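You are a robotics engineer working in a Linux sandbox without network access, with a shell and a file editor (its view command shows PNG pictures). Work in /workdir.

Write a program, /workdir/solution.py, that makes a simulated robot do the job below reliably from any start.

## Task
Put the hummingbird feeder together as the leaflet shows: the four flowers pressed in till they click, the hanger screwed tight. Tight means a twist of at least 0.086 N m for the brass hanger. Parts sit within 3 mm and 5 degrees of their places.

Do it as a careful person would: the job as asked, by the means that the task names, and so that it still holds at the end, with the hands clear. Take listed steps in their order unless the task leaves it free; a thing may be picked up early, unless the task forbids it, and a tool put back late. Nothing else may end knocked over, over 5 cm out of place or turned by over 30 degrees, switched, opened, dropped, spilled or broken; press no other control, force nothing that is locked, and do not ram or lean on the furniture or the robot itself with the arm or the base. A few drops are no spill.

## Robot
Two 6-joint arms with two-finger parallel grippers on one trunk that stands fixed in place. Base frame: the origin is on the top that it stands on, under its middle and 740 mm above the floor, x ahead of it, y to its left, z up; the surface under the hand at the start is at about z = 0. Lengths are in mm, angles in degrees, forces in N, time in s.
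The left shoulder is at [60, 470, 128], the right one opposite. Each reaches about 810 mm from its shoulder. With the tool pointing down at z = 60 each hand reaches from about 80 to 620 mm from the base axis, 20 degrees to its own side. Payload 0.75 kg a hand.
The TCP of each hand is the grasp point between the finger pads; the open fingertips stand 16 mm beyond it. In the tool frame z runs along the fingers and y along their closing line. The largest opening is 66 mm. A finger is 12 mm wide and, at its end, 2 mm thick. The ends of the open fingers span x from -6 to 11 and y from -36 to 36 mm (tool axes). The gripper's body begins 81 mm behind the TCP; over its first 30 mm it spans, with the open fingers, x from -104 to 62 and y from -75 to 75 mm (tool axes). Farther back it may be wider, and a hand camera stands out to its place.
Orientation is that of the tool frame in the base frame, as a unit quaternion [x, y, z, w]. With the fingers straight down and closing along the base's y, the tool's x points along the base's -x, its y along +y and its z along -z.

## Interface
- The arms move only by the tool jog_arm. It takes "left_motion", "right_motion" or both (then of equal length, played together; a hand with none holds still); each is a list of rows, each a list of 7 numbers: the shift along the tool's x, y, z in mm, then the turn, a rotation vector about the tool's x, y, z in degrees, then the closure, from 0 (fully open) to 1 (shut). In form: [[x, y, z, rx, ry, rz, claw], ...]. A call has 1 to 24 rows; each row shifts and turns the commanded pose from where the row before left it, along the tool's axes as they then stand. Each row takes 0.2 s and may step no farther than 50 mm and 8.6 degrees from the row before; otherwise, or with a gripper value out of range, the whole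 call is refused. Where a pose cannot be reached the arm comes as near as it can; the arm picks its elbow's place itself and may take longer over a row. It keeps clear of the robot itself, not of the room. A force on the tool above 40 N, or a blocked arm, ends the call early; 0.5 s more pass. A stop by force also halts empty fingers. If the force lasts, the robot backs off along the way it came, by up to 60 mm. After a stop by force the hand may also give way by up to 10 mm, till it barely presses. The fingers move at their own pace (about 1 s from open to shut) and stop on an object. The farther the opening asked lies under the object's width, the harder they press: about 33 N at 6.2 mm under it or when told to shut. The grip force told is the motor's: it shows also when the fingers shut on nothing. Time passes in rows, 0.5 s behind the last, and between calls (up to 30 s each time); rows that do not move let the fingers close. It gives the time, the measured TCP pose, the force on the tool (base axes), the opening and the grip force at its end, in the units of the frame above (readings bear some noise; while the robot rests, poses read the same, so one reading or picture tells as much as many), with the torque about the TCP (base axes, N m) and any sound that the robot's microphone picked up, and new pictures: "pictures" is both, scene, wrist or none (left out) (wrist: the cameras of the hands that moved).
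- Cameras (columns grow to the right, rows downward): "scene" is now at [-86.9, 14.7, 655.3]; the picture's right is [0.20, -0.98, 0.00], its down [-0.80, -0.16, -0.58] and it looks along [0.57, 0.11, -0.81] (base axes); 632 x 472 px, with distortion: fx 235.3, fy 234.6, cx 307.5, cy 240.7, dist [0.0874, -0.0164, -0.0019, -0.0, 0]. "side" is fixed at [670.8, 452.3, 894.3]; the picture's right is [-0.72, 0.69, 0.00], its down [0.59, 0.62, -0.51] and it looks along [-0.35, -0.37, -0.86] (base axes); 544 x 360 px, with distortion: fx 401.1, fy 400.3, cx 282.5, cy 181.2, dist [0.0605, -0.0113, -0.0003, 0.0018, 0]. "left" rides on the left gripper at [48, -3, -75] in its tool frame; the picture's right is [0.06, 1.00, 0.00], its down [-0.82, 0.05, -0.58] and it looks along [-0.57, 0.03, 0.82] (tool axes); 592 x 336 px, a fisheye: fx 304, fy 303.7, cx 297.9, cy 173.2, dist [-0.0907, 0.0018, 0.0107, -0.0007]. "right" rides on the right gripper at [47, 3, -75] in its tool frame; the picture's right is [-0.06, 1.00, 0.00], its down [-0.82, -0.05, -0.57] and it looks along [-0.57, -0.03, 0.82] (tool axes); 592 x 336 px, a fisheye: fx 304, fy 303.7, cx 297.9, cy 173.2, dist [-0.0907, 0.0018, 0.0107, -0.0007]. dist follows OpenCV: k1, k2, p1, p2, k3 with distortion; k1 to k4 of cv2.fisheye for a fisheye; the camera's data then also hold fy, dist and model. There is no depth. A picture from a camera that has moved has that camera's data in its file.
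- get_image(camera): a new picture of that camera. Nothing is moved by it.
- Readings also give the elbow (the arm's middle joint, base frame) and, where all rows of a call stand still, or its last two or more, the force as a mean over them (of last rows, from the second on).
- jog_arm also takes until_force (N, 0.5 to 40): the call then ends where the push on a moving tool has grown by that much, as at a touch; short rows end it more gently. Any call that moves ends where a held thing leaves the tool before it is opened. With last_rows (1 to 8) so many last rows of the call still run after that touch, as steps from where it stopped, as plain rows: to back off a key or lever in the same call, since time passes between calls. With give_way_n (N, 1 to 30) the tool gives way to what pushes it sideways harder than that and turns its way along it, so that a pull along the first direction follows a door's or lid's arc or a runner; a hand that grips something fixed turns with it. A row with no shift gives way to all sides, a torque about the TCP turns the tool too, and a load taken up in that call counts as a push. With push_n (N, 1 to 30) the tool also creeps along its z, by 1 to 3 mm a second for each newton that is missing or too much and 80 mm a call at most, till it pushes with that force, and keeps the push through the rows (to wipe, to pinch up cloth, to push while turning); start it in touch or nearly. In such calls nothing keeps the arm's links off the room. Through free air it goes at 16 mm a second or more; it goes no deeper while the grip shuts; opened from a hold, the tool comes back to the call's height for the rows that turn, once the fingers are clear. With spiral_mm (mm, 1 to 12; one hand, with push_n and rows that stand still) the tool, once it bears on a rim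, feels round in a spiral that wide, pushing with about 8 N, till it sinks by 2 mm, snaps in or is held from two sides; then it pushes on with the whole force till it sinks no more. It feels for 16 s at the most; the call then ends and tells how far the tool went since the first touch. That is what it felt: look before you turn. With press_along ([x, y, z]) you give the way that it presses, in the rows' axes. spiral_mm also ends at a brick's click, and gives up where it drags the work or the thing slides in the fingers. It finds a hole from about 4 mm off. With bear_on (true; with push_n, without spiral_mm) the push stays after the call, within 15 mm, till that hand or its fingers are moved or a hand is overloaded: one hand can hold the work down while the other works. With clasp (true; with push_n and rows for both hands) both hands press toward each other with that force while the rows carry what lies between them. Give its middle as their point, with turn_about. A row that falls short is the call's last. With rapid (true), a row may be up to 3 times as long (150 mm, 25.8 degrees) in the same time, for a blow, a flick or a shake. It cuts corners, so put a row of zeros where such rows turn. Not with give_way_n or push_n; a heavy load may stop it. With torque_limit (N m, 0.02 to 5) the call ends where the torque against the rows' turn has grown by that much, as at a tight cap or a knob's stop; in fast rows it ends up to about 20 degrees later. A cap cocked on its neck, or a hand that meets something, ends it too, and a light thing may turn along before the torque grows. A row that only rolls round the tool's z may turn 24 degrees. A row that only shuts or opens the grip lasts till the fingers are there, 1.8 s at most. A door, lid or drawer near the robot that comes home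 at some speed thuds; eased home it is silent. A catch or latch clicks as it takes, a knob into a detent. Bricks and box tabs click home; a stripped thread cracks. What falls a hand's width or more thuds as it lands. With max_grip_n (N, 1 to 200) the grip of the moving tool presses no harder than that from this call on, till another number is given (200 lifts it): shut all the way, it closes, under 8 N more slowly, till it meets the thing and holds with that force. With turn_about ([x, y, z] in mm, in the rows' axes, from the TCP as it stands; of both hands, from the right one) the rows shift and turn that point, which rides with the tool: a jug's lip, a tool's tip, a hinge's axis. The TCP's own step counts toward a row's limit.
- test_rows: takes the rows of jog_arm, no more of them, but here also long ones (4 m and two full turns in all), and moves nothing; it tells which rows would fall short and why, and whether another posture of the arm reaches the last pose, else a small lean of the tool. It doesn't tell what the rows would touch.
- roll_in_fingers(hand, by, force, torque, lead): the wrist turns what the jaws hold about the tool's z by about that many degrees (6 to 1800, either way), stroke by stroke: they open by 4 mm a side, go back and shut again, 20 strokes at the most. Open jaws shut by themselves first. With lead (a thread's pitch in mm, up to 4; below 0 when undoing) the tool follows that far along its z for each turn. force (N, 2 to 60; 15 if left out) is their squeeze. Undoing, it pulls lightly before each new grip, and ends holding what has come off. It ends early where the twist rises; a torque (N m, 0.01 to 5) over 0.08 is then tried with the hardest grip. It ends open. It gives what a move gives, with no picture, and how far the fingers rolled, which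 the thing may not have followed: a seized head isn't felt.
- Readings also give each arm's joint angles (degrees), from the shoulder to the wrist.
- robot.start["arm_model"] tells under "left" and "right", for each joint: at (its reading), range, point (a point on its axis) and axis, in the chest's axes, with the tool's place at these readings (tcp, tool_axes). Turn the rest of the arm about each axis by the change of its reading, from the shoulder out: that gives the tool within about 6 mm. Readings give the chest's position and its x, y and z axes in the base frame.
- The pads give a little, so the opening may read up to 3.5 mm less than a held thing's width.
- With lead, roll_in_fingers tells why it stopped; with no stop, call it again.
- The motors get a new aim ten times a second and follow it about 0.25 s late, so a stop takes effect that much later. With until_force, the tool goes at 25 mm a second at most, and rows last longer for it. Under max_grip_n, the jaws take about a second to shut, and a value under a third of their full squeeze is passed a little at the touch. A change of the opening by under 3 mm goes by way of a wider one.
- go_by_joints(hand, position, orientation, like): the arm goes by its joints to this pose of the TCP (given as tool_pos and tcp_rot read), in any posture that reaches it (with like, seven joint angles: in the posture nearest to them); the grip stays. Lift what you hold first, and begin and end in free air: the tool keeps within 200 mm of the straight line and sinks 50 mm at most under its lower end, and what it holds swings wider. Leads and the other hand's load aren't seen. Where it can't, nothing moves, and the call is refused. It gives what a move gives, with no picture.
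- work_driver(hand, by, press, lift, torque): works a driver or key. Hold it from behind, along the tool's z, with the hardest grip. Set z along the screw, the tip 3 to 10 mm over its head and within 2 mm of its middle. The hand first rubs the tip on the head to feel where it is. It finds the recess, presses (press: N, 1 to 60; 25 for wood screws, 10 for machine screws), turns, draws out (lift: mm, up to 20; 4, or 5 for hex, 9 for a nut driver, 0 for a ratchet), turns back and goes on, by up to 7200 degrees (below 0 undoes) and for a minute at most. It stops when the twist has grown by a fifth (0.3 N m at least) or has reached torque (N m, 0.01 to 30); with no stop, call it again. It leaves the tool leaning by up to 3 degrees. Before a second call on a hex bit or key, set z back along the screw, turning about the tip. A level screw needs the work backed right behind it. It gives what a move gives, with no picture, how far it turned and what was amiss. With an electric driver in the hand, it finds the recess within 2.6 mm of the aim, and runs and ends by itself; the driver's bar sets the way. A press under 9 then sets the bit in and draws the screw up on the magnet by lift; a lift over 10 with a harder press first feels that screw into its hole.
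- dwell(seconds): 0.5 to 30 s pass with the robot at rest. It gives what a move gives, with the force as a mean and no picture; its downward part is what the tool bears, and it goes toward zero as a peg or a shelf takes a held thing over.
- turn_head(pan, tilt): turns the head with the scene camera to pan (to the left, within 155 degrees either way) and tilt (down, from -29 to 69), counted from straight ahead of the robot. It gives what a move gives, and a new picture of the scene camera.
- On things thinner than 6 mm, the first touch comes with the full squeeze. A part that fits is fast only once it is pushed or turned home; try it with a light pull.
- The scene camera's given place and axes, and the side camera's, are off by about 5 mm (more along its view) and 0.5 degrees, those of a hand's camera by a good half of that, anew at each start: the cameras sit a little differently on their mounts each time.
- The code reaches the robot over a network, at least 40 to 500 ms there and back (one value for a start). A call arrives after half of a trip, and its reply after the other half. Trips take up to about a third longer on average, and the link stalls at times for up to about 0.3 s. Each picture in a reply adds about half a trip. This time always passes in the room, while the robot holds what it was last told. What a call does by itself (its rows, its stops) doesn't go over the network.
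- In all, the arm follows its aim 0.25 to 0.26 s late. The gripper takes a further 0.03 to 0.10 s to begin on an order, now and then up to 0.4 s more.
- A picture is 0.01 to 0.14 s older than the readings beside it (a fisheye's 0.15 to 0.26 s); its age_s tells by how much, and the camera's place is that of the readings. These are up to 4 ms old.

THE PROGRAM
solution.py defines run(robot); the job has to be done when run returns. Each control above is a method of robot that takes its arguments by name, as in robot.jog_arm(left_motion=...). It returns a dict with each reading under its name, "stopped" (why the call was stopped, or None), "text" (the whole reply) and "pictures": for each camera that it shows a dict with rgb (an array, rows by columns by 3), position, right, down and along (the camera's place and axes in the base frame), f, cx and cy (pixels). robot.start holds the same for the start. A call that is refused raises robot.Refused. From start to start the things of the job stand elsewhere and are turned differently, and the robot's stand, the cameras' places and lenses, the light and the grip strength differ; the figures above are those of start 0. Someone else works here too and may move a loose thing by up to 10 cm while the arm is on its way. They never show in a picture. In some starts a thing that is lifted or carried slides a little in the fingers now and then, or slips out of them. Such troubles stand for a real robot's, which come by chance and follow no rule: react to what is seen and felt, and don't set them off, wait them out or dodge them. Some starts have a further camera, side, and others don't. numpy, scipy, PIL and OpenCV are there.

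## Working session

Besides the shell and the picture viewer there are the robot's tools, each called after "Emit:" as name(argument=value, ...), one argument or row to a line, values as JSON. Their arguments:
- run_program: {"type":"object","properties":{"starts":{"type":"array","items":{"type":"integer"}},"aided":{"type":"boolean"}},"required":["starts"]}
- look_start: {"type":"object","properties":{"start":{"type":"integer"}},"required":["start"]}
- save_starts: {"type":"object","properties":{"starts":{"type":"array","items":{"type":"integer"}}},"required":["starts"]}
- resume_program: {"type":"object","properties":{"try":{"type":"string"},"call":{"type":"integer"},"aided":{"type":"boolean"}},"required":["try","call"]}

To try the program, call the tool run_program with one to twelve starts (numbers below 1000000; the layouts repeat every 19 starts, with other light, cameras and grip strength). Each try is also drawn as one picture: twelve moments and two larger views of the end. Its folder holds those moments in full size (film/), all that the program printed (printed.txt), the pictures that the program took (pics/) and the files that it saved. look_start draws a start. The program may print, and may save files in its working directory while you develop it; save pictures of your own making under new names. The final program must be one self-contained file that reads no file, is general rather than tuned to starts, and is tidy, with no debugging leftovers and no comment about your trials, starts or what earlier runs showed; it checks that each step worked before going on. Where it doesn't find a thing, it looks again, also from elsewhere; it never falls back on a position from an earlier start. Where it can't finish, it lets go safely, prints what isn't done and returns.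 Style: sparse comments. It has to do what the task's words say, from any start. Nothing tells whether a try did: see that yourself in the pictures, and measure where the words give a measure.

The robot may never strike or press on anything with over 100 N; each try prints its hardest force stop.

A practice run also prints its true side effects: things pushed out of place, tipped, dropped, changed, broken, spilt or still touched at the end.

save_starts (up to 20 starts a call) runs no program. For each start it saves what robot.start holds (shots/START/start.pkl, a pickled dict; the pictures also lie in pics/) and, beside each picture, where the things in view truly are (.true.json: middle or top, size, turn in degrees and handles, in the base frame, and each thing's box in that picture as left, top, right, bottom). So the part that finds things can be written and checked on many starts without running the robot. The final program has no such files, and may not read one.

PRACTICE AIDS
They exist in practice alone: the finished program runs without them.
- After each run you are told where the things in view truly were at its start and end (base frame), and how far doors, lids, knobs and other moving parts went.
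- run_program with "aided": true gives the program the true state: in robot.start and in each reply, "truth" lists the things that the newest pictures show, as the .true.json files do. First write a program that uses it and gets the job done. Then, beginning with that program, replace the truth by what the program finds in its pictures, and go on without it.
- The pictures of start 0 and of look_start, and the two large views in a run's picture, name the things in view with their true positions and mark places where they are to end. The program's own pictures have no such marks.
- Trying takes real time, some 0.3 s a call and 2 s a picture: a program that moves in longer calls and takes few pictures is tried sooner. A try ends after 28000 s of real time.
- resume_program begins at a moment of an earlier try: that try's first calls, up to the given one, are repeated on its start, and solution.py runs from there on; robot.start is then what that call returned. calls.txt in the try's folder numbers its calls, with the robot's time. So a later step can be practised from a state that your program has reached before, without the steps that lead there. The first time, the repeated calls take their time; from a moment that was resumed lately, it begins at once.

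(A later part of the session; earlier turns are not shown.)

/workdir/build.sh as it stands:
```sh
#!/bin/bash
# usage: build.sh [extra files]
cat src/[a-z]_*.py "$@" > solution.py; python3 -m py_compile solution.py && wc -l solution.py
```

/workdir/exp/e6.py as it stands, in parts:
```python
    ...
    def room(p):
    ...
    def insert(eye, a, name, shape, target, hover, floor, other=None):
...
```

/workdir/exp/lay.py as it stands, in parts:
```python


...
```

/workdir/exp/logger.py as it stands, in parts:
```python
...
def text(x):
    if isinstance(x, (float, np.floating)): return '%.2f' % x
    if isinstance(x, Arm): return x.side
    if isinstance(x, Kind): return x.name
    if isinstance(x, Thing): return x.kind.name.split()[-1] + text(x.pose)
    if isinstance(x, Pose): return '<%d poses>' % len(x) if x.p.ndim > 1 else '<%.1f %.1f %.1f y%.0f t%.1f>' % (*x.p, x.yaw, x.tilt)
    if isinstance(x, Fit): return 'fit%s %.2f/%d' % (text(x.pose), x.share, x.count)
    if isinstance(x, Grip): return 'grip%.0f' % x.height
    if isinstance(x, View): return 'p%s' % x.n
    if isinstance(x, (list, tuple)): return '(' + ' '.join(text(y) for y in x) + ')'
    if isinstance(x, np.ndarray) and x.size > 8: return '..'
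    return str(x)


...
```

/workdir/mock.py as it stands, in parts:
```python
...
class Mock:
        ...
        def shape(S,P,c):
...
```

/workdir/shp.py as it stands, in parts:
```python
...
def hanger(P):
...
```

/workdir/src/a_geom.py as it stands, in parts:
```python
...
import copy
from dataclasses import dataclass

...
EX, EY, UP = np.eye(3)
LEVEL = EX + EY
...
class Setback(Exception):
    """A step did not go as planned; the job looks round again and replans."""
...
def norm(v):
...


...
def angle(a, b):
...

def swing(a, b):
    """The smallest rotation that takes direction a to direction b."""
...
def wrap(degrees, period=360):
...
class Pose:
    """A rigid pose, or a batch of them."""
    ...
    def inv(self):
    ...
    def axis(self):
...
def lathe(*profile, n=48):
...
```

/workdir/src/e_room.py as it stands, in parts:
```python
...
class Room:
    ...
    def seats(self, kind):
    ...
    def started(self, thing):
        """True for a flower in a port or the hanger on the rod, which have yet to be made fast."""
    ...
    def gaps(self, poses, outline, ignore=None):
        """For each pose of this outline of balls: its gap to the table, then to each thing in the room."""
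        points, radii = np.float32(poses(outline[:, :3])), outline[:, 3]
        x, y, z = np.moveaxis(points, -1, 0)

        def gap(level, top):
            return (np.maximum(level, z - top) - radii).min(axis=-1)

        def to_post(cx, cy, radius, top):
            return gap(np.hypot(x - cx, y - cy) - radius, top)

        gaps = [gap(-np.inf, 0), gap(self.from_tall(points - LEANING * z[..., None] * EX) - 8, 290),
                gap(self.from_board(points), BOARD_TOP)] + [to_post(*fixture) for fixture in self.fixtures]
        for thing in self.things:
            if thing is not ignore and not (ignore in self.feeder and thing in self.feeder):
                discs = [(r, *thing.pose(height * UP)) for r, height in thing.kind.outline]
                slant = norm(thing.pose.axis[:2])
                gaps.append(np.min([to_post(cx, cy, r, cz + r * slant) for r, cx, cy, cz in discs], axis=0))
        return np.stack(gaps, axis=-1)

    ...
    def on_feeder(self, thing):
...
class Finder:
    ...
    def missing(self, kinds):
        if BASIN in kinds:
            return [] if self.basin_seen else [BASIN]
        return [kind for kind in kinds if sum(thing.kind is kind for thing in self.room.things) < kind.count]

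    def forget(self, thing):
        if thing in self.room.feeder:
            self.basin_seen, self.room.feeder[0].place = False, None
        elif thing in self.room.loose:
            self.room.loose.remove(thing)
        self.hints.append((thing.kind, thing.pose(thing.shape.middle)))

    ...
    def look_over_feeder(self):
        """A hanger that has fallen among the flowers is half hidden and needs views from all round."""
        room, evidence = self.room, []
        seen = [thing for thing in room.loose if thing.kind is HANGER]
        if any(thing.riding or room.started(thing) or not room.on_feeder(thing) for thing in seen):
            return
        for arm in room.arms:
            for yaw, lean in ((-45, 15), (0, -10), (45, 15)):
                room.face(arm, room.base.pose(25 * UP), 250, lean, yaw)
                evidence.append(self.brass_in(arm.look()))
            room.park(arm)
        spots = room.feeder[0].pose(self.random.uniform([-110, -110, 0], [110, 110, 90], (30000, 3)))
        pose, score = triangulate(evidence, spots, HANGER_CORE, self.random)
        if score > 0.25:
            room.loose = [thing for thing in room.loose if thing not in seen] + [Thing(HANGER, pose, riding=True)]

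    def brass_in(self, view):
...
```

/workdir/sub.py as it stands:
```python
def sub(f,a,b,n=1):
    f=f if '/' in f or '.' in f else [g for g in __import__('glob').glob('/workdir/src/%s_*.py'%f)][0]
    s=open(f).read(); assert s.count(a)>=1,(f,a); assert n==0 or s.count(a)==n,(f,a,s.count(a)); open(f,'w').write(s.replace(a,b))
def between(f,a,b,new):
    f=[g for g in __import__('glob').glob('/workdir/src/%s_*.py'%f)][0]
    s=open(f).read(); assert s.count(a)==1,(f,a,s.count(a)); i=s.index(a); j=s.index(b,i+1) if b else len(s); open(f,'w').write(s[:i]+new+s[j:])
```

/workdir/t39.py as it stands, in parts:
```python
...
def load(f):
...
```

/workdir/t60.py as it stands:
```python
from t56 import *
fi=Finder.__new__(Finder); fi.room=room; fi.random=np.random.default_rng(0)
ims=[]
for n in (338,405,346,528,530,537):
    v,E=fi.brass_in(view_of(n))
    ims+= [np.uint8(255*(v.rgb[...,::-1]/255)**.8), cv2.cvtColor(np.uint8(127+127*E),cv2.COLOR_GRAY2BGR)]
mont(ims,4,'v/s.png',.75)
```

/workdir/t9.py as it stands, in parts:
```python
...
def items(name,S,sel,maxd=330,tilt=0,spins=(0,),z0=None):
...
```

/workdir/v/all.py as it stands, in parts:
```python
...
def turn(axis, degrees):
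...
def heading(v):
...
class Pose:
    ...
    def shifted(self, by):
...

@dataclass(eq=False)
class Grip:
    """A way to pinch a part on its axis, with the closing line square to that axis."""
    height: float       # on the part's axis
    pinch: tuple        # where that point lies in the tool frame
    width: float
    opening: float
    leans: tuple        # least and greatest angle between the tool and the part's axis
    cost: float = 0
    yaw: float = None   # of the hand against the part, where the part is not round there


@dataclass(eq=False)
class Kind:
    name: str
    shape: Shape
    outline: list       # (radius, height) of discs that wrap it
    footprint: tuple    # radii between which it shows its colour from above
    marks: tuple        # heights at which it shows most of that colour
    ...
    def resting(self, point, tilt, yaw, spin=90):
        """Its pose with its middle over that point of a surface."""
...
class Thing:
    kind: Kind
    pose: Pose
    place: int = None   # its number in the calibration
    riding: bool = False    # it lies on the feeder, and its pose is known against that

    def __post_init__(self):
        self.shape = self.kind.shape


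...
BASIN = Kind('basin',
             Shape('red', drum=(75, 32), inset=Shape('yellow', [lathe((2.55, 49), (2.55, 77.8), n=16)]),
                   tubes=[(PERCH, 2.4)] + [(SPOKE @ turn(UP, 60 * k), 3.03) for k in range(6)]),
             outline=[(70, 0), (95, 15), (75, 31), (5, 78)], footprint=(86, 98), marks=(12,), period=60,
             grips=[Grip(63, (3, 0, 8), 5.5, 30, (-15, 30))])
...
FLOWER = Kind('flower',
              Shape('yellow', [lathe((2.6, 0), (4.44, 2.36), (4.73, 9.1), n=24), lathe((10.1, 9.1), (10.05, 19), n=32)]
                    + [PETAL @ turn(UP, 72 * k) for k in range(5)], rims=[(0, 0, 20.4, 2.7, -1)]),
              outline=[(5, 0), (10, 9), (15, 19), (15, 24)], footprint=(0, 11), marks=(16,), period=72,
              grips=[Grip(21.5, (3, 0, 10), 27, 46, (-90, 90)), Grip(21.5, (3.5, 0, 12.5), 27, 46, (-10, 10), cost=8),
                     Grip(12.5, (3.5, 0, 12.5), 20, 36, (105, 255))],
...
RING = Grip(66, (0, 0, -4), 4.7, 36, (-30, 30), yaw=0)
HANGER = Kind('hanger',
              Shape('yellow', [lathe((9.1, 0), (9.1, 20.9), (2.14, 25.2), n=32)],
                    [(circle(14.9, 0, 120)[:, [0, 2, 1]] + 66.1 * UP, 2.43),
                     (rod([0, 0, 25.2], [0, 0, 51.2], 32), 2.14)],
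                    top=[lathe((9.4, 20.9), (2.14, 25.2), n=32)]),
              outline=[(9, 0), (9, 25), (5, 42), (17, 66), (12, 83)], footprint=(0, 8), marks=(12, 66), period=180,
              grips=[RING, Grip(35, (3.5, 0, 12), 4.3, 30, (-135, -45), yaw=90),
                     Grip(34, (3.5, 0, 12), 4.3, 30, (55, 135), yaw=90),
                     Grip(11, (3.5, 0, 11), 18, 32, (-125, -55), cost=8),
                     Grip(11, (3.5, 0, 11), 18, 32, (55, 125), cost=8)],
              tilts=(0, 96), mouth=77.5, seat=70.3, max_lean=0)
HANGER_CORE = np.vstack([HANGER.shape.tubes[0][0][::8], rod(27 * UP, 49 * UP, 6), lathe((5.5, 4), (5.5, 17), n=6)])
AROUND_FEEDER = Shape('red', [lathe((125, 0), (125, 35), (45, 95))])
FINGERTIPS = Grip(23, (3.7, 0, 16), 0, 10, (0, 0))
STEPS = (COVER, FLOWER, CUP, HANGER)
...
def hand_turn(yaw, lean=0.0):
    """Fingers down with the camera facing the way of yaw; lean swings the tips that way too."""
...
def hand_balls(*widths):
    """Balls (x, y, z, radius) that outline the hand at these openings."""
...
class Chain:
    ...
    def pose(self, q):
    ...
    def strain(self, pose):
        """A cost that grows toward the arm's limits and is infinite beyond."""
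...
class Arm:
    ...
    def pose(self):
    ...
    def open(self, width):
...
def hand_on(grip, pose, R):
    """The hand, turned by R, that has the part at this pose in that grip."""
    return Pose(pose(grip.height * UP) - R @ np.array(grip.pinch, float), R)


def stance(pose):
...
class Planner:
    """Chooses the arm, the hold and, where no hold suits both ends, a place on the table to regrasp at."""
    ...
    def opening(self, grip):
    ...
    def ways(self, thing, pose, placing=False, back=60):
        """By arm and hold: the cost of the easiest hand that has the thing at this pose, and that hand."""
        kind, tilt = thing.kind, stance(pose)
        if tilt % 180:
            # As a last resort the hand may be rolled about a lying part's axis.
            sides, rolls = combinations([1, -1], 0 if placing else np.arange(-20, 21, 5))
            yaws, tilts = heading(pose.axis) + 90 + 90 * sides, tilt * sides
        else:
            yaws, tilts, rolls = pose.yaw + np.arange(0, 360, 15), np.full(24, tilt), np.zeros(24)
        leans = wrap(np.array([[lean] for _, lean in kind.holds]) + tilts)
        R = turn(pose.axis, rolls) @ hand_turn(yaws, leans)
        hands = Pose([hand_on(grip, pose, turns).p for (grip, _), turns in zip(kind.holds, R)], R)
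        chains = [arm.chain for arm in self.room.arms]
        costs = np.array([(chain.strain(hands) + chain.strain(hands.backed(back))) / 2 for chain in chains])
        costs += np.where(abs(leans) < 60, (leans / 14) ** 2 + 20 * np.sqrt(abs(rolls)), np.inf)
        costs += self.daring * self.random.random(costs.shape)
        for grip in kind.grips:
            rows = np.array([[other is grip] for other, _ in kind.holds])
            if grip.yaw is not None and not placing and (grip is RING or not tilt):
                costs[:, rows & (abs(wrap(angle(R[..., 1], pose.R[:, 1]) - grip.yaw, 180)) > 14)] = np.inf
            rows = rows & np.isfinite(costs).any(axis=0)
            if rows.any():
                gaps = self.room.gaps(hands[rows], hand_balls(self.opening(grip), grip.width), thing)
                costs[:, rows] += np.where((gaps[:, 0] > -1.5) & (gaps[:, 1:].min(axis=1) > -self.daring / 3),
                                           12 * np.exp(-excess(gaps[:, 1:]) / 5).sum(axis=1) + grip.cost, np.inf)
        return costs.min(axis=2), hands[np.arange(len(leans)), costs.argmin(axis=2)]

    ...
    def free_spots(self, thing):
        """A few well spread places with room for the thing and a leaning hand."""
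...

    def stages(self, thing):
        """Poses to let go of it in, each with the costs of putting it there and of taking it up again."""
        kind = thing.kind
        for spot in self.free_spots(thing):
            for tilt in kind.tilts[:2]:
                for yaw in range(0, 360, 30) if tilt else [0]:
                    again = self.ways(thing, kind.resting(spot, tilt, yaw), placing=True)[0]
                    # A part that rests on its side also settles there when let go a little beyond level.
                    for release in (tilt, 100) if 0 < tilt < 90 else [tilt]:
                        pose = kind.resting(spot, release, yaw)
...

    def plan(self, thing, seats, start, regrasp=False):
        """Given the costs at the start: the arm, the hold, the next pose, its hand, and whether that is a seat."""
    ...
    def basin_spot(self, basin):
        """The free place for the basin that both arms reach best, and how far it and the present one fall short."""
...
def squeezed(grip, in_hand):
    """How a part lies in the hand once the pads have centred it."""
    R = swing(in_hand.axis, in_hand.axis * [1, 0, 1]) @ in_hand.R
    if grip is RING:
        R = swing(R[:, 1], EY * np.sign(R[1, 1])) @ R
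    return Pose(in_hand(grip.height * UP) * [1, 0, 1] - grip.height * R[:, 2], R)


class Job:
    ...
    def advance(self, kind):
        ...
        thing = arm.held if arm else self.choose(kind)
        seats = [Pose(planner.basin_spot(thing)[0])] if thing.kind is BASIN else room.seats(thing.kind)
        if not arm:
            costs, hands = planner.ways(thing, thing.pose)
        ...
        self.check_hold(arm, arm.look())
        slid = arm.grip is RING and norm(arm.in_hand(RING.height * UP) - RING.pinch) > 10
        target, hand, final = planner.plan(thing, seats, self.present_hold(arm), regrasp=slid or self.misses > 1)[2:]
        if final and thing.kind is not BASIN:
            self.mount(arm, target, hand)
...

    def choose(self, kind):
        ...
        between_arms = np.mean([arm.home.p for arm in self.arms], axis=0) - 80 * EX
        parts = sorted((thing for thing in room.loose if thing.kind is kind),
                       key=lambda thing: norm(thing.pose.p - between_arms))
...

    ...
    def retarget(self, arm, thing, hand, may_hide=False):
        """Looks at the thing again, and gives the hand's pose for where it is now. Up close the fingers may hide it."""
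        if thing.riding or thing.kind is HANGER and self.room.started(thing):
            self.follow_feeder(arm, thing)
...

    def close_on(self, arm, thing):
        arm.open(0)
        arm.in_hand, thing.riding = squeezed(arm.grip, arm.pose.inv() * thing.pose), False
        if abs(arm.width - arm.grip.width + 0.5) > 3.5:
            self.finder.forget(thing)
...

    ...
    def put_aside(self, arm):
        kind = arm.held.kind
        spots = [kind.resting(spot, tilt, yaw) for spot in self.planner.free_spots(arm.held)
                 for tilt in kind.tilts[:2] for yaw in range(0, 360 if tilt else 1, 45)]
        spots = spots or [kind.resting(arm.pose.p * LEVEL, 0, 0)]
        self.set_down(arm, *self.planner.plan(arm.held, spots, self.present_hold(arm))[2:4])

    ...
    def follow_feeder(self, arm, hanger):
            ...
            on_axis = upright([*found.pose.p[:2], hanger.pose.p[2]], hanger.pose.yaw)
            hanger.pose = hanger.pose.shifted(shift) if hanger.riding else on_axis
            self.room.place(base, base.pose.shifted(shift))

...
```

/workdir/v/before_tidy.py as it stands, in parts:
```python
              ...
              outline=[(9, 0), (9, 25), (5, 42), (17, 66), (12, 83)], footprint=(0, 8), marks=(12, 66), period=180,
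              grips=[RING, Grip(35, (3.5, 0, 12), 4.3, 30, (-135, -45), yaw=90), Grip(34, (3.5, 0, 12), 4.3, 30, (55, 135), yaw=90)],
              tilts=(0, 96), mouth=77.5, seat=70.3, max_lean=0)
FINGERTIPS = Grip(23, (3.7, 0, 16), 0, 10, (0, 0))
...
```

```bash
cd /workdir && python3 show.py runs/028_start3103 41 44 47 48 49 51; grep "open ->" runs/028_start3103/notes.txt | tail -4; grep -n "triangulate ->" runs/028_start3103/notes.txt | cut -c1-220
```

```text
[78 653s p32]   open -> left 0 4.60
[86 668s p34]   open -> left 36 35.80
[126 769s p49]   open -> left 0 0.20
[128 772s p49]   open -> left 32 30.30
78:[48 599s p22]   triangulate -> <232.4 -53.5 59.1 y178 t71.2> 0.62 mid [226.6 -15.6  72.2] head 98.69 (true [224. -19.  71.] 177.00 68 (40.00 102.00) err [2.6 3.4 1.2])
184:[113 746s p46]   triangulate -> <264.4 -13.6 40.9 y-56 t46.0> 0.71 mid [235.6  -9.3  69. ] head 171.49 (true [231. -14.  69.] 121.00 43 (25.00 113.00) err [4.6 4.7 0. ])
250:[153 840s p60]   triangulate -> <250.6 -13.4 49.8 y-83 t100.1> 0.61 mid [211.  -18.2  42.7] head -173.06 (true [194. -23.  39.] 98.00 96 (25.00 53.00) err [17.   4.8  3.7])
288:[176 902s p71]   triangulate -> <250.7 -13.5 49.7 y97 t99.6> 0.62 mid [211.1 -18.4  43. ] head -173.05 (true [194. -23.  39.] 98.00 96 (25.00 53.00) err [17.1  4.6  4. ])
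326:[199 964s p82]   triangulate -> <250.7 -13.6 50.0 y97 t100.2> 0.61 mid [211.1 -18.2  42.9] head -173.39 (true [194. -23.  39.] 98.00 96 (25.00 53.00) err [17.1  4.8  3.9])
364:[222 1027s p93]   triangulate -> <250.8 -13.2 49.7 y-82 t99.8> 0.61 mid [211.3 -18.3  42.8] head -172.73 (true [194. -23.  39.] 98.00 96 (25.00 53.00) err [17.3  4.7  3.8])
399:[241 1082s p102]   triangulate -> <250.5 -13.5 49.0 y-83 t99.1> 0.59 mid [210.8 -18.1  42.6] head -173.46 (true [194. -23.  39.] 98.00 96 (25.00 53.00) err [16.8  4.9  3.6])
437:[264 1144s p113]   triangulate -> <250.6 -13.0 49.8 y98 t100.0> 0.62 mid [211.1 -18.2  42.8] head -172.61 (true [194. -23.  39.] 98.00 96 (25.00 53.00) err [17.1  4.8  3.8])
475:[287 1207s p124]   triangulate -> <250.6 -13.3 49.6 y97 t99.8> 0.61 mid [210.9 -18.   42.7] head -173.22 (true [194. -23.  39.] 98.00 96 (25.00 53.00) err [16.9  5.   3.7])
```

View /workdir/v/s.png

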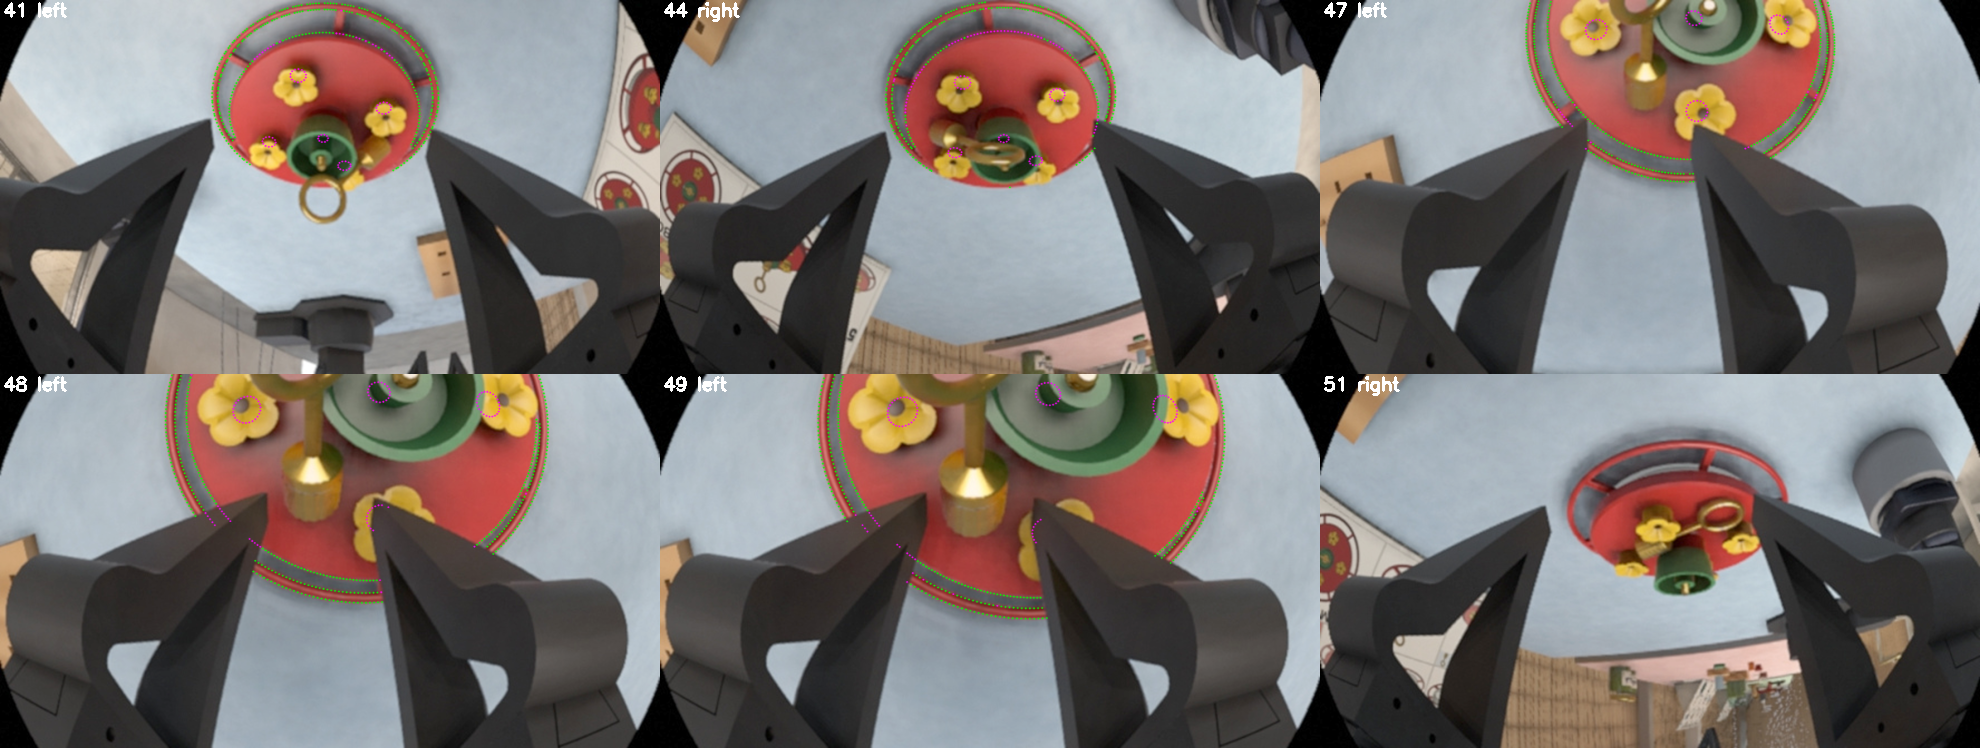

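```bash
cd /workdir && sed -n 1,25p src/a_geom.py && grep -n "height \* UP\|\.height" src/*.py mock.py | cut -c1-170 && cat > /tmp/e.py <<'EOF'
from sub import *
sub('a', "from dataclasses import dataclass", "from dataclasses import dataclass, replace")
between('c', "class Grip:", "@dataclass(eq=False)\nclass Kind", '''class Grip:
    """A way to pinch a part, with the closing line square to the part's axis."""
    height: float       # of the pinched point on the part
    pinch: tuple        # where that point lies in the tool frame
    width: float
    opening: float
    leans: tuple        # least and greatest angle between the tool and the part's axis
    cost: float = 0
    yaw: float = None   # of the hand against the part, where the part is not round there
    slack: float = 14   # in that yaw
    aside: float = 0    # how far the point lies off the axis

    def __post_init__(self):
        self.point = np.array([self.aside, 0, self.height])


''')
sub('c', "    riding: bool = False    # it lies on the feeder, and its pose is known against that\n", "")
sub('c', """                     Grip(34, (3.5, 0, 12), 4.3, 30, (55, 135), yaw=90),
                     Grip(11, (3.5, 0, 11), 18, 32, (-125, -55), cost=8),
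                     Grip(11, (3.5, 0, 11), 18, 32, (55, 125), cost=8)],
""", """                     Grip(34, (3.5, 0, 12), 4.3, 30, (55, 135), yaw=90)],
""")
sub('c', "HANGER_CORE = ", """# The hanger where it has fallen onto the feeder: it is taken by whatever sticks out, only to be put on the table.
STRAY = replace(HANGER, max_lean=180, grips=[Grip(66, (3.5, 0, 10), 4.7, 40, (-55, 55), yaw=0, slack=45)] + [
    grip for leans in ((-115, -65), (65, 115)) for grip in (
        Grip(66, (3.5, 0, 12.5), 4.7, 20, leans, cost=4, yaw=90, slack=45, aside=15),
        Grip(66, (3.5, 0, 12.5), 4.7, 20, leans, cost=4, yaw=90, slack=45, aside=-15),
        Grip(35, (3.5, 0, 12), 4.3, 24, leans), Grip(11, (3.5, 0, 11), 18, 32, leans, cost=4))])
HANGER_CORE = """)
sub('c', "lathe((125, 0), (125, 35), (45, 95))", "lathe((125, 0), (125, 35), (25, 160))")
sub('e', """                discs = [(r, *thing.pose(height * UP)) for r, height in thing.kind.outline]
""", """                berth = 3 * (thing.kind is FLOWER and ignore is not None and ignore.kind is STRAY)
                discs = [(r + berth, *thing.pose(height * UP)) for r, height in thing.kind.outline]
""")
sub('e', """        return [kind for kind in kinds if sum(thing.kind is kind for thing in self.room.things) < kind.count]
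""", """        return [kind for kind in kinds if sum(thing.kind.name == kind.name for thing in self.room.things) < kind.count]
""")
sub('e', "self.hints.append((thing.kind, thing.pose(thing.shape.middle)))", "self.hints.append((HANGER if thing.kind is STRAY else thing.kind, thing.pose(thing.shape.middle)))")
sub('e', """        seen = [thing for thing in room.loose if thing.kind is HANGER]
        if any(thing.riding or room.started(thing) or not room.on_feeder(thing) for thing in seen):
""", """        seen = [thing for thing in room.loose if thing.kind in (HANGER, STRAY)]
        if any(thing.kind is STRAY or room.started(thing) or not room.on_feeder(thing) for thing in seen):
""")
sub('e', """            room.loose = [thing for thing in room.loose if thing not in seen] + [Thing(HANGER, pose, riding=True)]
""", """            hanger = Thing(HANGER if room.started(Thing(HANGER, pose)) else STRAY, pose)
            room.loose = [thing for thing in room.loose if thing not in seen] + [hanger]
""")
sub('f', "Pose(pose(grip.height * UP) - R @", "Pose(pose(grip.point) - R @")
sub('f', """            if grip.yaw is not None and not placing and (grip is RING or not tilt):
                costs[:, rows & (abs(wrap(angle(R[..., 1], pose.R[:, 1]) - grip.yaw, 180)) > 14)] = np.inf
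""", """            if grip.yaw is not None and not placing and (grip.height == RING.height or not tilt):
                costs[:, rows & (abs(wrap(angle(R[..., 1], pose.R[:, 1]) - grip.yaw, 180)) > grip.slack)] = np.inf
""")
sub('f', "    def stages(self, thing):", '''    def resting_places(self, thing):
        kind = thing.kind
        return [kind.resting(spot, tilt, yaw, 45 if kind is STRAY else 90) for spot in self.free_spots(thing)
                for tilt in kind.tilts[:2] for yaw in range(0, 360 if tilt else 1, 45)]

    def goals(self, thing):
        if thing.kind is BASIN:
            return [Pose(self.basin_spot(thing)[0])]
        return self.resting_places(thing) if thing.kind is STRAY else self.room.seats(thing.kind)

    def stages(self, thing):''')
sub('g', """    if grip is RING:
        R = swing(R[:, 1], EY * np.sign(R[1, 1])) @ R
    return Pose(in_hand(grip.height * UP) * [1, 0, 1] - grip.height * R[:, 2], R)
""", """    if grip.yaw == 0:
        R = swing(R[:, 1], EY * np.sign(R[1, 1])) @ R
    return Pose(in_hand(grip.point) * [1, 0, 1] - R @ grip.point, R)
""")
sub('g', "        seats = [Pose(planner.basin_spot(thing)[0])] if thing.kind is BASIN else room.seats(thing.kind)\n", "        seats = planner.goals(thing)\n")
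sub('g', "norm(arm.in_hand(RING.height * UP) - RING.pinch)", "norm(arm.in_hand(RING.point) - RING.pinch)")
sub('g', "        if final and thing.kind is not BASIN:", "        if final and thing.kind in STEPS:")
sub('g', "thing for thing in room.loose if thing.kind is kind),", "thing for thing in room.loose if thing.kind.name == kind.name),")
sub('g', "if thing.riding or thing.kind is HANGER and", "if thing.kind is STRAY or thing.kind is HANGER and")
sub('g', """        arm.open(0)
        arm.in_hand, thing.riding = squeezed(arm.grip, arm.pose.inv() * thing.pose), False
""", """        if thing.kind is STRAY and norm(thing.pose(arm.grip.point) - arm.pose(arm.grip.pinch)) > 5:
            self.finder.forget(thing)
            raise Setback('something is in the way of the fingers')
        arm.open(0)
        arm.in_hand = squeezed(arm.grip, arm.pose.inv() * thing.pose)
""")
sub('g', "if hanger.riding else on_axis", "if hanger.kind is STRAY else on_axis")
sub('g', """        kind = arm.held.kind
        spots = [kind.resting(spot, tilt, yaw) for spot in self.planner.free_spots(arm.held)
                 for tilt in kind.tilts[:2] for yaw in range(0, 360 if tilt else 1, 45)]
        spots = spots or [kind.resting(arm.pose.p * LEVEL, 0, 0)]
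""", """        spots = self.planner.resting_places(arm.held) or [arm.held.kind.resting(arm.pose.p * LEVEL, 0, 0)]
""")
EOF
PYTHONPATH=. python3 /tmp/e.py; sed -n 25,149p src/a_geom.py
```

```text
"""Assembles the hummingbird feeder: cover, four flowers, ant guard cup, brass hanger."""
import copy
from dataclasses import dataclass

import cv2
import numpy as np
from scipy import ndimage
from scipy.spatial import cKDTree
from scipy.spatial.transform import Rotation

EX, EY, UP = np.eye(3)
LEVEL = EX + EY
SKEW = np.cross(np.eye(3), np.eye(3)[:, None]).reshape(3, 9)


class Setback(Exception):
    """A step did not go as planned; the job looks round again and replans."""


# ---------------------------------------------------------------- geometry

def norm(v):
    return np.sqrt(np.square(v).sum(axis=-1))


src/e_room.py:163:                discs = [(r, *thing.pose(height * UP)) for r, height in thing.kind.outline]
src/f_plan.py:10:    return Pose(pose(grip.height * UP) - R @ np.array(grip.pinch, float), R)
src/g_job.py:35:    return Pose(in_hand(grip.height * UP) * [1, 0, 1] - grip.height * R[:, 2], R)
src/g_job.py:117:        slid = arm.grip is RING and norm(arm.in_hand(RING.height * UP) - RING.pinch) > 10
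mock.py:105:        o=hand_balls(a.width); s.room.loose=[u for u in s.things if u is not t and not (t is s.basin and u in s.on) and not (norm(u.pose(u.kind.grips[0].heigh
mock.py:131:                        e=a.pose.inv()(t.pose(g.height*UP))-g.pinch; ax=(a.pose.inv()*t.pose).axis; lean=np.degrees(np.arctan2(-ax[0],-ax[2]))

def unit(v):
    return np.asarray(v, float) / (norm(v)[..., None] + 1e-30)


def apply(R, v):
    return (R @ np.asarray(v, float)[..., None])[..., 0]


def transpose(R):
    return np.swapaxes(R, -1, -2)


def turn(axis, degrees):
    K = (unit(axis) @ SKEW).reshape(np.shape(axis)[:-1] + (3, 3))
    a = np.radians(degrees)[..., None, None]
    return np.eye(3) + np.sin(a) * K + (1 - np.cos(a)) * (K @ K)


def exp(rotvec):
    return turn(rotvec, np.degrees(norm(rotvec)))


def log(R):
    return Rotation.from_matrix(np.array(R)).as_rotvec()


def arccos(cosine):
    return np.degrees(np.arccos(np.clip(cosine, -1, 1)))


def angle(a, b):
    return arccos((unit(a) * unit(b)).sum(axis=-1))


def swing(a, b):
    """The smallest rotation that takes direction a to direction b."""
    return turn(np.cross(a, unit(b) + [1e-9, 2e-9, 0]), angle(a, b))


def heading(v):
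    return np.degrees(np.arctan2(v[..., 1], v[..., 0]))


def wrap(degrees, period=360):
    return (degrees + period / 2) % period - period / 2


def excess(value, limit=0):
    return np.maximum(value - limit, 0)


def combinations(*values):
    return [grid.ravel() for grid in np.meshgrid(*values, indexing='ij')]


class Pose:
    """A rigid pose, or a batch of them."""

    def __init__(self, p=(0, 0, 0), R=np.eye(3)):
        self.p, self.R = np.asarray(p, float), np.asarray(R, float)
        if self.p.shape[:-1] != self.R.shape[:-2]:
            batch = np.broadcast_shapes(self.p.shape[:-1], self.R.shape[:-2])
            self.p, self.R = np.broadcast_to(self.p, batch + (3,)), np.broadcast_to(self.R, batch + (3, 3))

    def __len__(self):
        return len(self.p)

    def __getitem__(self, index):
        return Pose(self.p[index], self.R[index])

    def __mul__(self, other):
        return Pose(apply(self.R, other.p) + self.p, self.R @ other.R)

    def __call__(self, points):
        points = np.asarray(points, float)
        return points @ transpose(self.R) + (self.p[..., None, :] if points.ndim > 1 else self.p)

    def inv(self):
        return Pose(-apply(transpose(self.R), self.p), transpose(self.R))

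    def shifted(self, by):
        return Pose(self.p + by, self.R)

    def backed(self, by):
        return self.shifted(-by * self.axis)

    def error_to(self, other):
        return np.concatenate([other.p - self.p, log(other.R @ transpose(self.R))], axis=-1)

    def moved(self, step):
        return Pose(self.p + step[..., :3], exp(step[..., 3:]) @ self.R)

    @property
    def axis(self):
        return self.R[..., 2]

    @property
    def yaw(self):
        return heading(self.R[..., 0])

    @property
    def tilt(self):
        return angle(self.axis, UP)


def upright(p, yaw):
    return Pose(p, turn(UP, yaw))


def circle(r, z=0.0, n=48):
    a = np.arange(n) * 2 * np.pi / n
    return np.c_[r * np.cos(a), r * np.sin(a), np.full(n, z)]


def lathe(*profile, n=48):
    return np.vstack([circle(r, z, n) for r, z in profile])


def rod(a, b, n):
    return np.linspace(np.array(a, float), np.array(b, float), n)


def lattice(xs, ys, zs):
    return np.stack(combinations(xs, ys, zs), axis=-1).astype(float)
```

```bash
cd /workdir && cat > t58.py <<'EOF'
from t56 import *
F={k:Pose(**v) for k,v in pickle.load(open('v/fallen.pkl','rb')).items()}; pl=Planner(room)
def mk(p,tilt,head,yaw):
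    c=[Pose(p,turn(UP,head)@turn(EY,tilt)@turn(UP,s)) for s in range(360)]
    return min(c,key=lambda P:abs(wrap(P.yaw-yaw)))
F['s1']=mk([262,-12,40.9],46,171.5,-56); F['s1b']=mk([249,-11,49.8],100,-173,-83)
for ns in ((338,405,346,463),(509,512),(528,530,535,537,592),'s1','s1b'):
  for dar in (3,9):
    pl.daring=dar; t=Thing(STRAY,F[ns]); room.loose=[t]; t0=time.time(); c,h=pl.ways(t,t.pose); o=[]
    for k in range(2):
        for g in STRAY.grips:
            r=[i for i,(gg,l) in enumerate(STRAY.holds) if gg is g]; i=r[np.argmin(c[k,r])]
            if np.isfinite(c[k,i]): o.append('%s g%.0f/%.0f lean%d cost%.0f'%('LR'[k],g.height,g.aside,STRAY.holds[i][1],c[k,i]))
    print(ns,'daring',dar,o)
    try:
        k,hold,T,H,fin=pl.plan(t,pl.goals(t),c); g,l=STRAY.holds[hold]
        print('   plan %.1fs'%(time.time()-t0),'LR'[k],g.height,g.aside,l,'->',T.p,round(T.tilt),fin,'gaps',room.gaps(h[hold],hand_balls(pl.opening(g),g.width),t)[8:])
    except Setback as e: print(e)
EOF
python3 t58.py
```

```text
(338, 405, 346, 463) daring 3 ['L g66/15 lean-75 cost10', 'L g66/-15 lean-70 cost27', 'L g35/0 lean-70 cost9', 'L g11/0 lean-65 cost8', 'R g66/15 lean-80 cost12', 'R g66/-15 lean-65 cost31', 'R g35/0 lean-75 cost9', 'R g11/0 lean-70 cost10', 'R g66/15 lean75 cost10', 'R g66/-15 lean65 cost28', 'R g35/0 lean75 cost8', 'R g11/0 lean65 cost8']Traceback (most recent call last):
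  File "/workdir/t58.py", line 17, in <module>
    print('   plan %.1fs'%(time.time()-t0),'LR'[k],g.height,g.aside,l,'->',T.p,round(T.tilt),fin,'gaps',room.gaps(h[hold],hand_balls(pl.opening(g),g.width),t)[8:])
                                                                                                                  ~^^^^^^
  File "/workdir/v/all.py", line 94, in __getitem__
    return Pose(self.p[index], self.R[index])
                ~~~~~~^^^^^^^
IndexError: index 92 is out of bounds for axis 0 with size 2
```

```bash
cd /workdir && sed -i 's/room.gaps(h\[hold\]/room.gaps(h[k,hold]/' t58.py && python3 t58.py
```

```text
(338, 405, 346, 463) daring 3 ['L g66/15 lean-75 cost10', 'L g66/-15 lean-70 cost27', 'L g35/0 lean-70 cost9', 'L g11/0 lean-65 cost8', 'R g66/15 lean-80 cost12', 'R g66/-15 lean-65 cost31', 'R g35/0 lean-75 cost9', 'R g11/0 lean-70 cost10', 'R g66/15 lean75 cost10', 'R g66/-15 lean65 cost28', 'R g35/0 lean75 cost8', 'R g11/0 lean65 cost8']
   plan 0.9s R 35 0 80 -> [ 370.   -160.28   17.5 ] 96 True gaps [20.1  18.21 16.77 55.35 25.21 26.49  3.53]
(338, 405, 346, 463) daring 9 ['L g66/15 lean-75 cost11', 'L g66/-15 lean-70 cost28', 'L g35/0 lean-65 cost9', 'L g11/0 lean-65 cost8', 'R g66/15 lean-70 cost13', 'R g66/-15 lean-65 cost32', 'R g35/0 lean-65 cost11', 'R g11/0 lean-70 cost11', 'R g66/15 lean85 cost11', 'R g66/-15 lean70 cost26', 'R g35/0 lean70 cost9', 'R g11/0 lean70 cost12']
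   plan 0.9s R 35 0 85 -> [ 370.   -160.28   17.5 ] 96 True gaps [21.97 18.69 16.42 57.22 25.75 27.9   3.86]
(509, 512) daring 3 ['L g66/15 lean-65 cost108', 'L g66/-15 lean-65 cost95', 'R g66/15 lean-65 cost26', 'R g66/-15 lean-65 cost16', 'R g35/0 lean-70 cost13', 'R g11/0 lean-85 cost130', 'R g66/15 lean65 cost24', 'R g66/-15 lean65 cost16', 'R g35/0 lean65 cost11', 'R g11/0 lean90 cost134']
   plan 0.9s R 35 0 80 -> [ 341.52 -148.48   17.5 ] 96 True gaps [22.83 12.82  6.83 55.62 12.15 41.78  5.82]
(509, 512) daring 9 ['L g66/15 lean-65 cost115', 'L g66/-15 lean-65 cost98', 'R g66/15 lean-70 cost28', 'R g66/-15 lean-65 cost20', 'R g35/0 lean-70 cost13', 'R g11/0 lean-85 cost76', 'R g66/15 lean65 cost25', 'R g66/-15 lean65 cost19', 'R g35/0 lean65 cost11', 'R g11/0 lean90 cost101']
   plan 3.1s R 35 0 -75 -> [370.   -79.72  17.5 ] 96 True gaps [23.28 12.5   7.28 55.5  13.71 42.27  5.5 ]
(528, 530, 535, 537, 592) daring 3 ['L g66/15 lean-65 cost82']
   plan 3.2s L 66 15 -65 -> [275.12 319.86  11.23] 96 False gaps [15.31  6.08 52.54  0.49 16.88 32.46 -0.92]
(528, 530, 535, 537, 592) daring 9 ['L g66/15 lean-80 cost77', 'L g66/15 lean80 cost85']
   plan 3.2s L 66 15 -80 -> [350.28 340.    11.23] 96 False gaps [13.32  6.83 45.81  1.15 15.45 31.82 -2.92]
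s1 daring 3 ['L g66/0 lean-40 cost9', 'L g66/15 lean-65 cost70', 'L g66/-15 lean-65 cost88', 'L g66/15 lean65 cost72', 'L g66/-15 lean65 cost90', 'R g66/0 lean-45 cost10', 'R g66/15 lean-65 cost75', 'R g11/0 lean-65 cost131', 'R g66/15 lean65 cost75', 'R g11/0 lean65 cost129']
   plan 0.9s R 66 0 -30 -> [ 190. -160.    0.] 0 True gaps [ 3.31 31.95 32.55 32.55 35.28 32.55  9.25]
s1 daring 9 ['L g66/0 lean40 cost10', 'L g66/15 lean-65 cost74', 'L g66/-15 lean-65 cost91', 'L g11/0 lean-65 cost77', 'L g66/15 lean65 cost76', 'L g66/-15 lean65 cost91', 'L g11/0 lean70 cost85', 'R g66/0 lean-35 cost9', 'R g66/15 lean-65 cost76', 'R g35/0 lean-95 cost95', 'R g11/0 lean-70 cost36', 'R g66/15 lean65 cost74', 'R g35/0 lean100 cost100', 'R g11/0 lean75 cost37']
   plan 0.9s L 66 0 -20 -> [310. 340.   0.] 0 True gaps [ 3.47 31.48 32.08 34.97 36.42 32.08  8.78]
s1b daring 3 ['L g66/15 lean-95 cost22', 'L g66/15 lean100 cost22', 'R g66/15 lean-95 cost24', 'R g66/15 lean100 cost23']
   plan 3.3s L 66 15 100 -> [189.86 274.88  11.23] 96 False gaps [ 3.84  2.74 12.19 43.29 47.01 15.14  9.01]
s1b daring 9 ['L g66/15 lean-95 cost23', 'L g66/15 lean95 cost25', 'R g66/15 lean-100 cost26', 'R g66/15 lean100 cost23']
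   plan 3.2s L 66 15 -95 -> [250.28 240.    11.23] 96 False gaps [ 3.4   2.3  11.26 52.53 52.53 14.81 11.66]
```

```bash
cd /workdir && cat > /tmp/t.py <<'EOF'
from t56 import *
F={k:Pose(**v) for k,v in pickle.load(open('v/fallen.pkl','rb')).items()}; pl=Planner(room)
P=F[(528,530,535,537,592)]; t=Thing(STRAY,P); room.loose=[t]
print(P.p,P.R,P.tilt,heading(P.axis))
for g in STRAY.grips[1:3]:
  for lean in (-110,-95,-80):
    R=hand_turn(heading(P.axis)+180,wrap(lean+P.tilt)); H=hand_on(g,P,R)
    print(g.aside,lean,P(g.point),H.p,room.gaps(H,hand_balls(g.opening,g.width),t),[a.chain.strain(H) for a in room.arms])
EOF
PYTHONPATH=. python3 /tmp/t.py
```

```text
Traceback (most recent call last):
  File "/tmp/t.py", line 1, in <module>
    from t56 import *
  File "/workdir/t56.py", line 1, in <module>
    from t55 import *
  File "/workdir/t55.py", line 2, in <module>
    from dev import *
  File "/workdir/dev.py", line 2, in <module>
    exec(compile(''.join(open(f).read() for f in sorted(glob.glob('/workdir/src/[a-z]_*.py'))),'/workdir/v/all.py','exec'))
    ~~~~^^^^^^^^^^^^^^^^^^^^^^^^^^^^^^^^^^^^^^^^^^^^^^^^^^^^^^^^^^^^^^^^^^^^^^^^^^^^^^^^^^^^^^^^^^^^^^^^^^^^^^^^^^^^^^^^^^^
  File "/workdir/v/all.py", line 5, in <module>
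    import cv2
ModuleNotFoundError: No module named 'cv2'
```

```bash
cd /workdir && cp /tmp/t.py t60.py && python3 t60.py
```

```text
[254.73 -16.77  42.33] [[-0.64  0.75 -0.16]
 [-0.09  0.13  0.99]
 [ 0.76  0.65 -0.02]] 90.93088591590954 99.20979697852314
15 -110 [234.55  47.    52.69] [235.73  39.71  63.36] [ 47.85 239.91 117.52 106.17 306.68 346.68 262.19 302.19   1.24   5.27  32.24   4.08  11.52  26.54  -7.7 ] [array(0.02), array(2.06)]
15 -95 [234.55  47.    52.69] [235.25  42.68  64.91] [ 48.86 257.44 147.92 105.06 278.89 318.89 288.46 328.46   7.79   7.17  38.79   2.57  14.42  26.97  -5.78] [array(0.02), array(2.27)]
15 -80 [234.55  47.    52.69] [234.72  45.95  65.63] [ 48.27 273.56 173.96 105.85 244.08 284.08 318.81 358.81  12.08   6.41  45.68   1.27  15.93  28.05  -3.18] [array(0.03), array(inf)]
-15 -110 [253.79  49.75  29.83] [254.97  42.45  40.5 ] [ 24.99 210.38 112.13 125.44 308.86 348.86 271.42 311.42  -6.01  -7.11  25.09   1.07  -1.51  25.55 -12.5 ] [array(0.02), array(1.99)]
-15 -95 [253.79  49.75  29.83] [254.49  45.42  42.05] [ 26.01 227.91 141.43 124.49 281.17 321.17 297.08 337.08  -4.99  -6.09  34.39  -2.13   2.75  28.78  -7.37] [array(0.02), array(2.22)]
-15 -80 [253.79  49.75  29.83] [253.96  48.69  42.77] [ 25.41 244.03 173.72 125.23 246.54 286.54 326.9  366.9   -5.59  -6.69  43.27  -4.62   7.98  36.6   -3.08] [array(0.04), array(inf)]
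```

```bash
cd /workdir && cat > /tmp/e.py <<'EOF'
import sys; sys.path.insert(0,'/workdir')
from sub import *
sub('f', """        return [kind.resting(spot, tilt, yaw, 45 if kind is STRAY else 90) for spot in self.free_spots(thing)
                for tilt in kind.tilts[:2] for yaw in range(0, 360 if tilt else 1, 45)]
""", """        return [kind.resting(spot, tilt, yaw) for spot in self.free_spots(thing)
                for tilt in kind.tilts[:2] for yaw in range(0, 360 if tilt else 1, 45)]
""")
sub('f', """        return self.resting_places(thing) if thing.kind is STRAY else self.room.seats(thing.kind)
""", """        if thing.kind is STRAY:
            # Lying, it needs room below for a ring that is held askew.
            return [pose.shifted(8 * UP * bool(stance(pose))) for pose in self.resting_places(thing)]
        return self.room.seats(thing.kind)
""")
sub('t58.py', "F['s1']=", "R_=turn(UP,97)@turn(EY,96)@turn(UP,98); F[(528,530,535,537,592)]=Pose(np.array([249,20.5,40.6])-R_@HANGER.shape.middle,R_)\nF['s1']=")
EOF
python3 /tmp/e.py; python3 t58.py | grep -A1 "528\|s1b"
```

```text
(528, 530, 535, 537, 592) daring 3 ['L g66/-15 lean-90 cost45', 'L g66/-15 lean85 cost44', 'R g66/-15 lean-95 cost52', 'R g11/0 lean-110 cost119', 'R g66/-15 lean95 cost47', 'R g11/0 lean115 cost140']
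   plan 3.3s L 66 -15 85 -> [281.52 368.48  19.23] 96 True gaps [ 0.53 -0.57 42.75  5.32  7.51 32.56  2.69]
(528, 530, 535, 537, 592) daring 9 ['L g66/15 lean-75 cost131', 'L g66/-15 lean-70 cost47', 'L g11/0 lean-100 cost51', 'L g66/-15 lean90 cost44', 'L g11/0 lean100 cost138', 'R g66/-15 lean-95 cost53', 'R g11/0 lean-105 cost51', 'R g66/-15 lean95 cost49', 'R g11/0 lean115 cost55']
   plan 3.3s L 66 -15 90 -> [321.52 228.48  19.23] 96 True gaps [ 0.89 -0.21 38.13  6.69  6.74 32.34  1.97]
--
s1b daring 3 ['L g66/15 lean-95 cost22', 'L g66/15 lean100 cost22', 'R g66/15 lean-95 cost24', 'R g66/15 lean100 cost23']
   plan 3.2s L 66 15 100 -> [210.   280.28  19.23] 96 True gaps [ 3.84  2.74 12.19 43.29 47.01 15.14  9.01]
s1b daring 9 ['L g66/15 lean-95 cost23', 'L g66/15 lean95 cost25', 'R g66/15 lean-100 cost26', 'R g66/15 lean100 cost23']
   plan 3.3s L 66 15 -95 -> [238.48 211.52  19.23] 96 True gaps [ 3.4   2.3  11.26 52.53 52.53 14.81 11.66]
```

```bash
cd /workdir && sed -i "s/if isinstance(x, Grip): return 'grip%.0f' % x.height/if isinstance(x, Grip): return 'grip%.0f' % x.height + ('%+.0f' % x.aside if getattr(x, 'aside', 0) else '')/" exp/logger.py && ./build.sh exp/logger.py exp/lay.py exp/resume_3103.py
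```

```text
2110 solution.py
```

Emit:
resume_program(
  try="024_start3103",
  call=299,
  aided=true,
)

```text
start 3103: the program ran to its end; ended at 1660 s after 531 calls; force stops 0; side effects: none; picture: runs/029_start3103/film.png
truly, at the start (base frame, mm): feeder basin middle [402.0, -95.0, 39.0], turned 88.0 degrees; feeder cover middle [380.0, 143.0, 14.0], turned 132.0 degrees; ant guard cup middle [154.0, 179.0, 11.0], turned 168.0 degrees; brass hanger middle [209.0, -300.0, 42.0], turned 160.0 degrees; feeder flower middle [211.0, -140.0, 12.0], turned 142.0 degrees; feeder flower middle [481.0, -364.0, 12.0], turned -77.0 degrees; feeder flower middle [262.0, -198.0, 12.0], turned -69.0 degrees; feeder flower middle [428.0, -288.0, 12.0], turned -46.0 degrees; drying board middle [320.0, -330.0, 14.0], turned -90.0 degrees; feeder leaflet middle [618.0, -67.0, 133.0], turned -92.0 degrees
truly, at the end (base frame, mm): feeder basin middle [209.0, 26.0, 39.0], turned 127.0 degrees; feeder cover middle [209.0, 27.0, 34.0], turned 97.0 degrees; ant guard cup middle [208.0, 26.0, 59.0], turned -169.0 degrees; brass hanger middle [229.0, 39.0, 46.0], turned -156.0 degrees; feeder flower middle [215.0, -21.0, 35.0], turned 142.0 degrees; feeder flower middle [202.0, 74.0, 35.0], turned 47.0 degrees; feeder flower middle [256.0, 33.0, 35.0], turned 112.0 degrees; feeder flower middle [161.0, 20.0, 35.0], turned 0.0 degrees; drying board middle [320.0, -330.0, 14.0], turned -90.0 degrees; feeder leaflet middle [618.0, -67.0, 133.0], turned -92.0 degrees
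Setback: laid on the feeder
Setback: the right arm stopped: stopped in row 7 (right hand): the held thing left the tool; the commanded pose is now the measured one
Setback: laid on the feeder
Setback: the hanger has left the fingers
Setback: the hanger has left the fingers
Setback: the hanger has left the fingers
Setback: something is in the way of the fingers
Setback: something is in the way of the fingers
Setback: something is in the way of the fingers
ra=self.side)['pictures'][self.side])
                ~~~~~~~~~~~~~~~~~~~~^^^^^^^^^^^^^^^^^^
  File "solution.py", line 1927, in call
    if s.last.get('clock', 0) > CLOCK_LIMIT: raise TimeoutError('clock')
                                             ^^^^^^^^^^^^^^^^^^^^^^^^^^^
TimeoutError: clock
```

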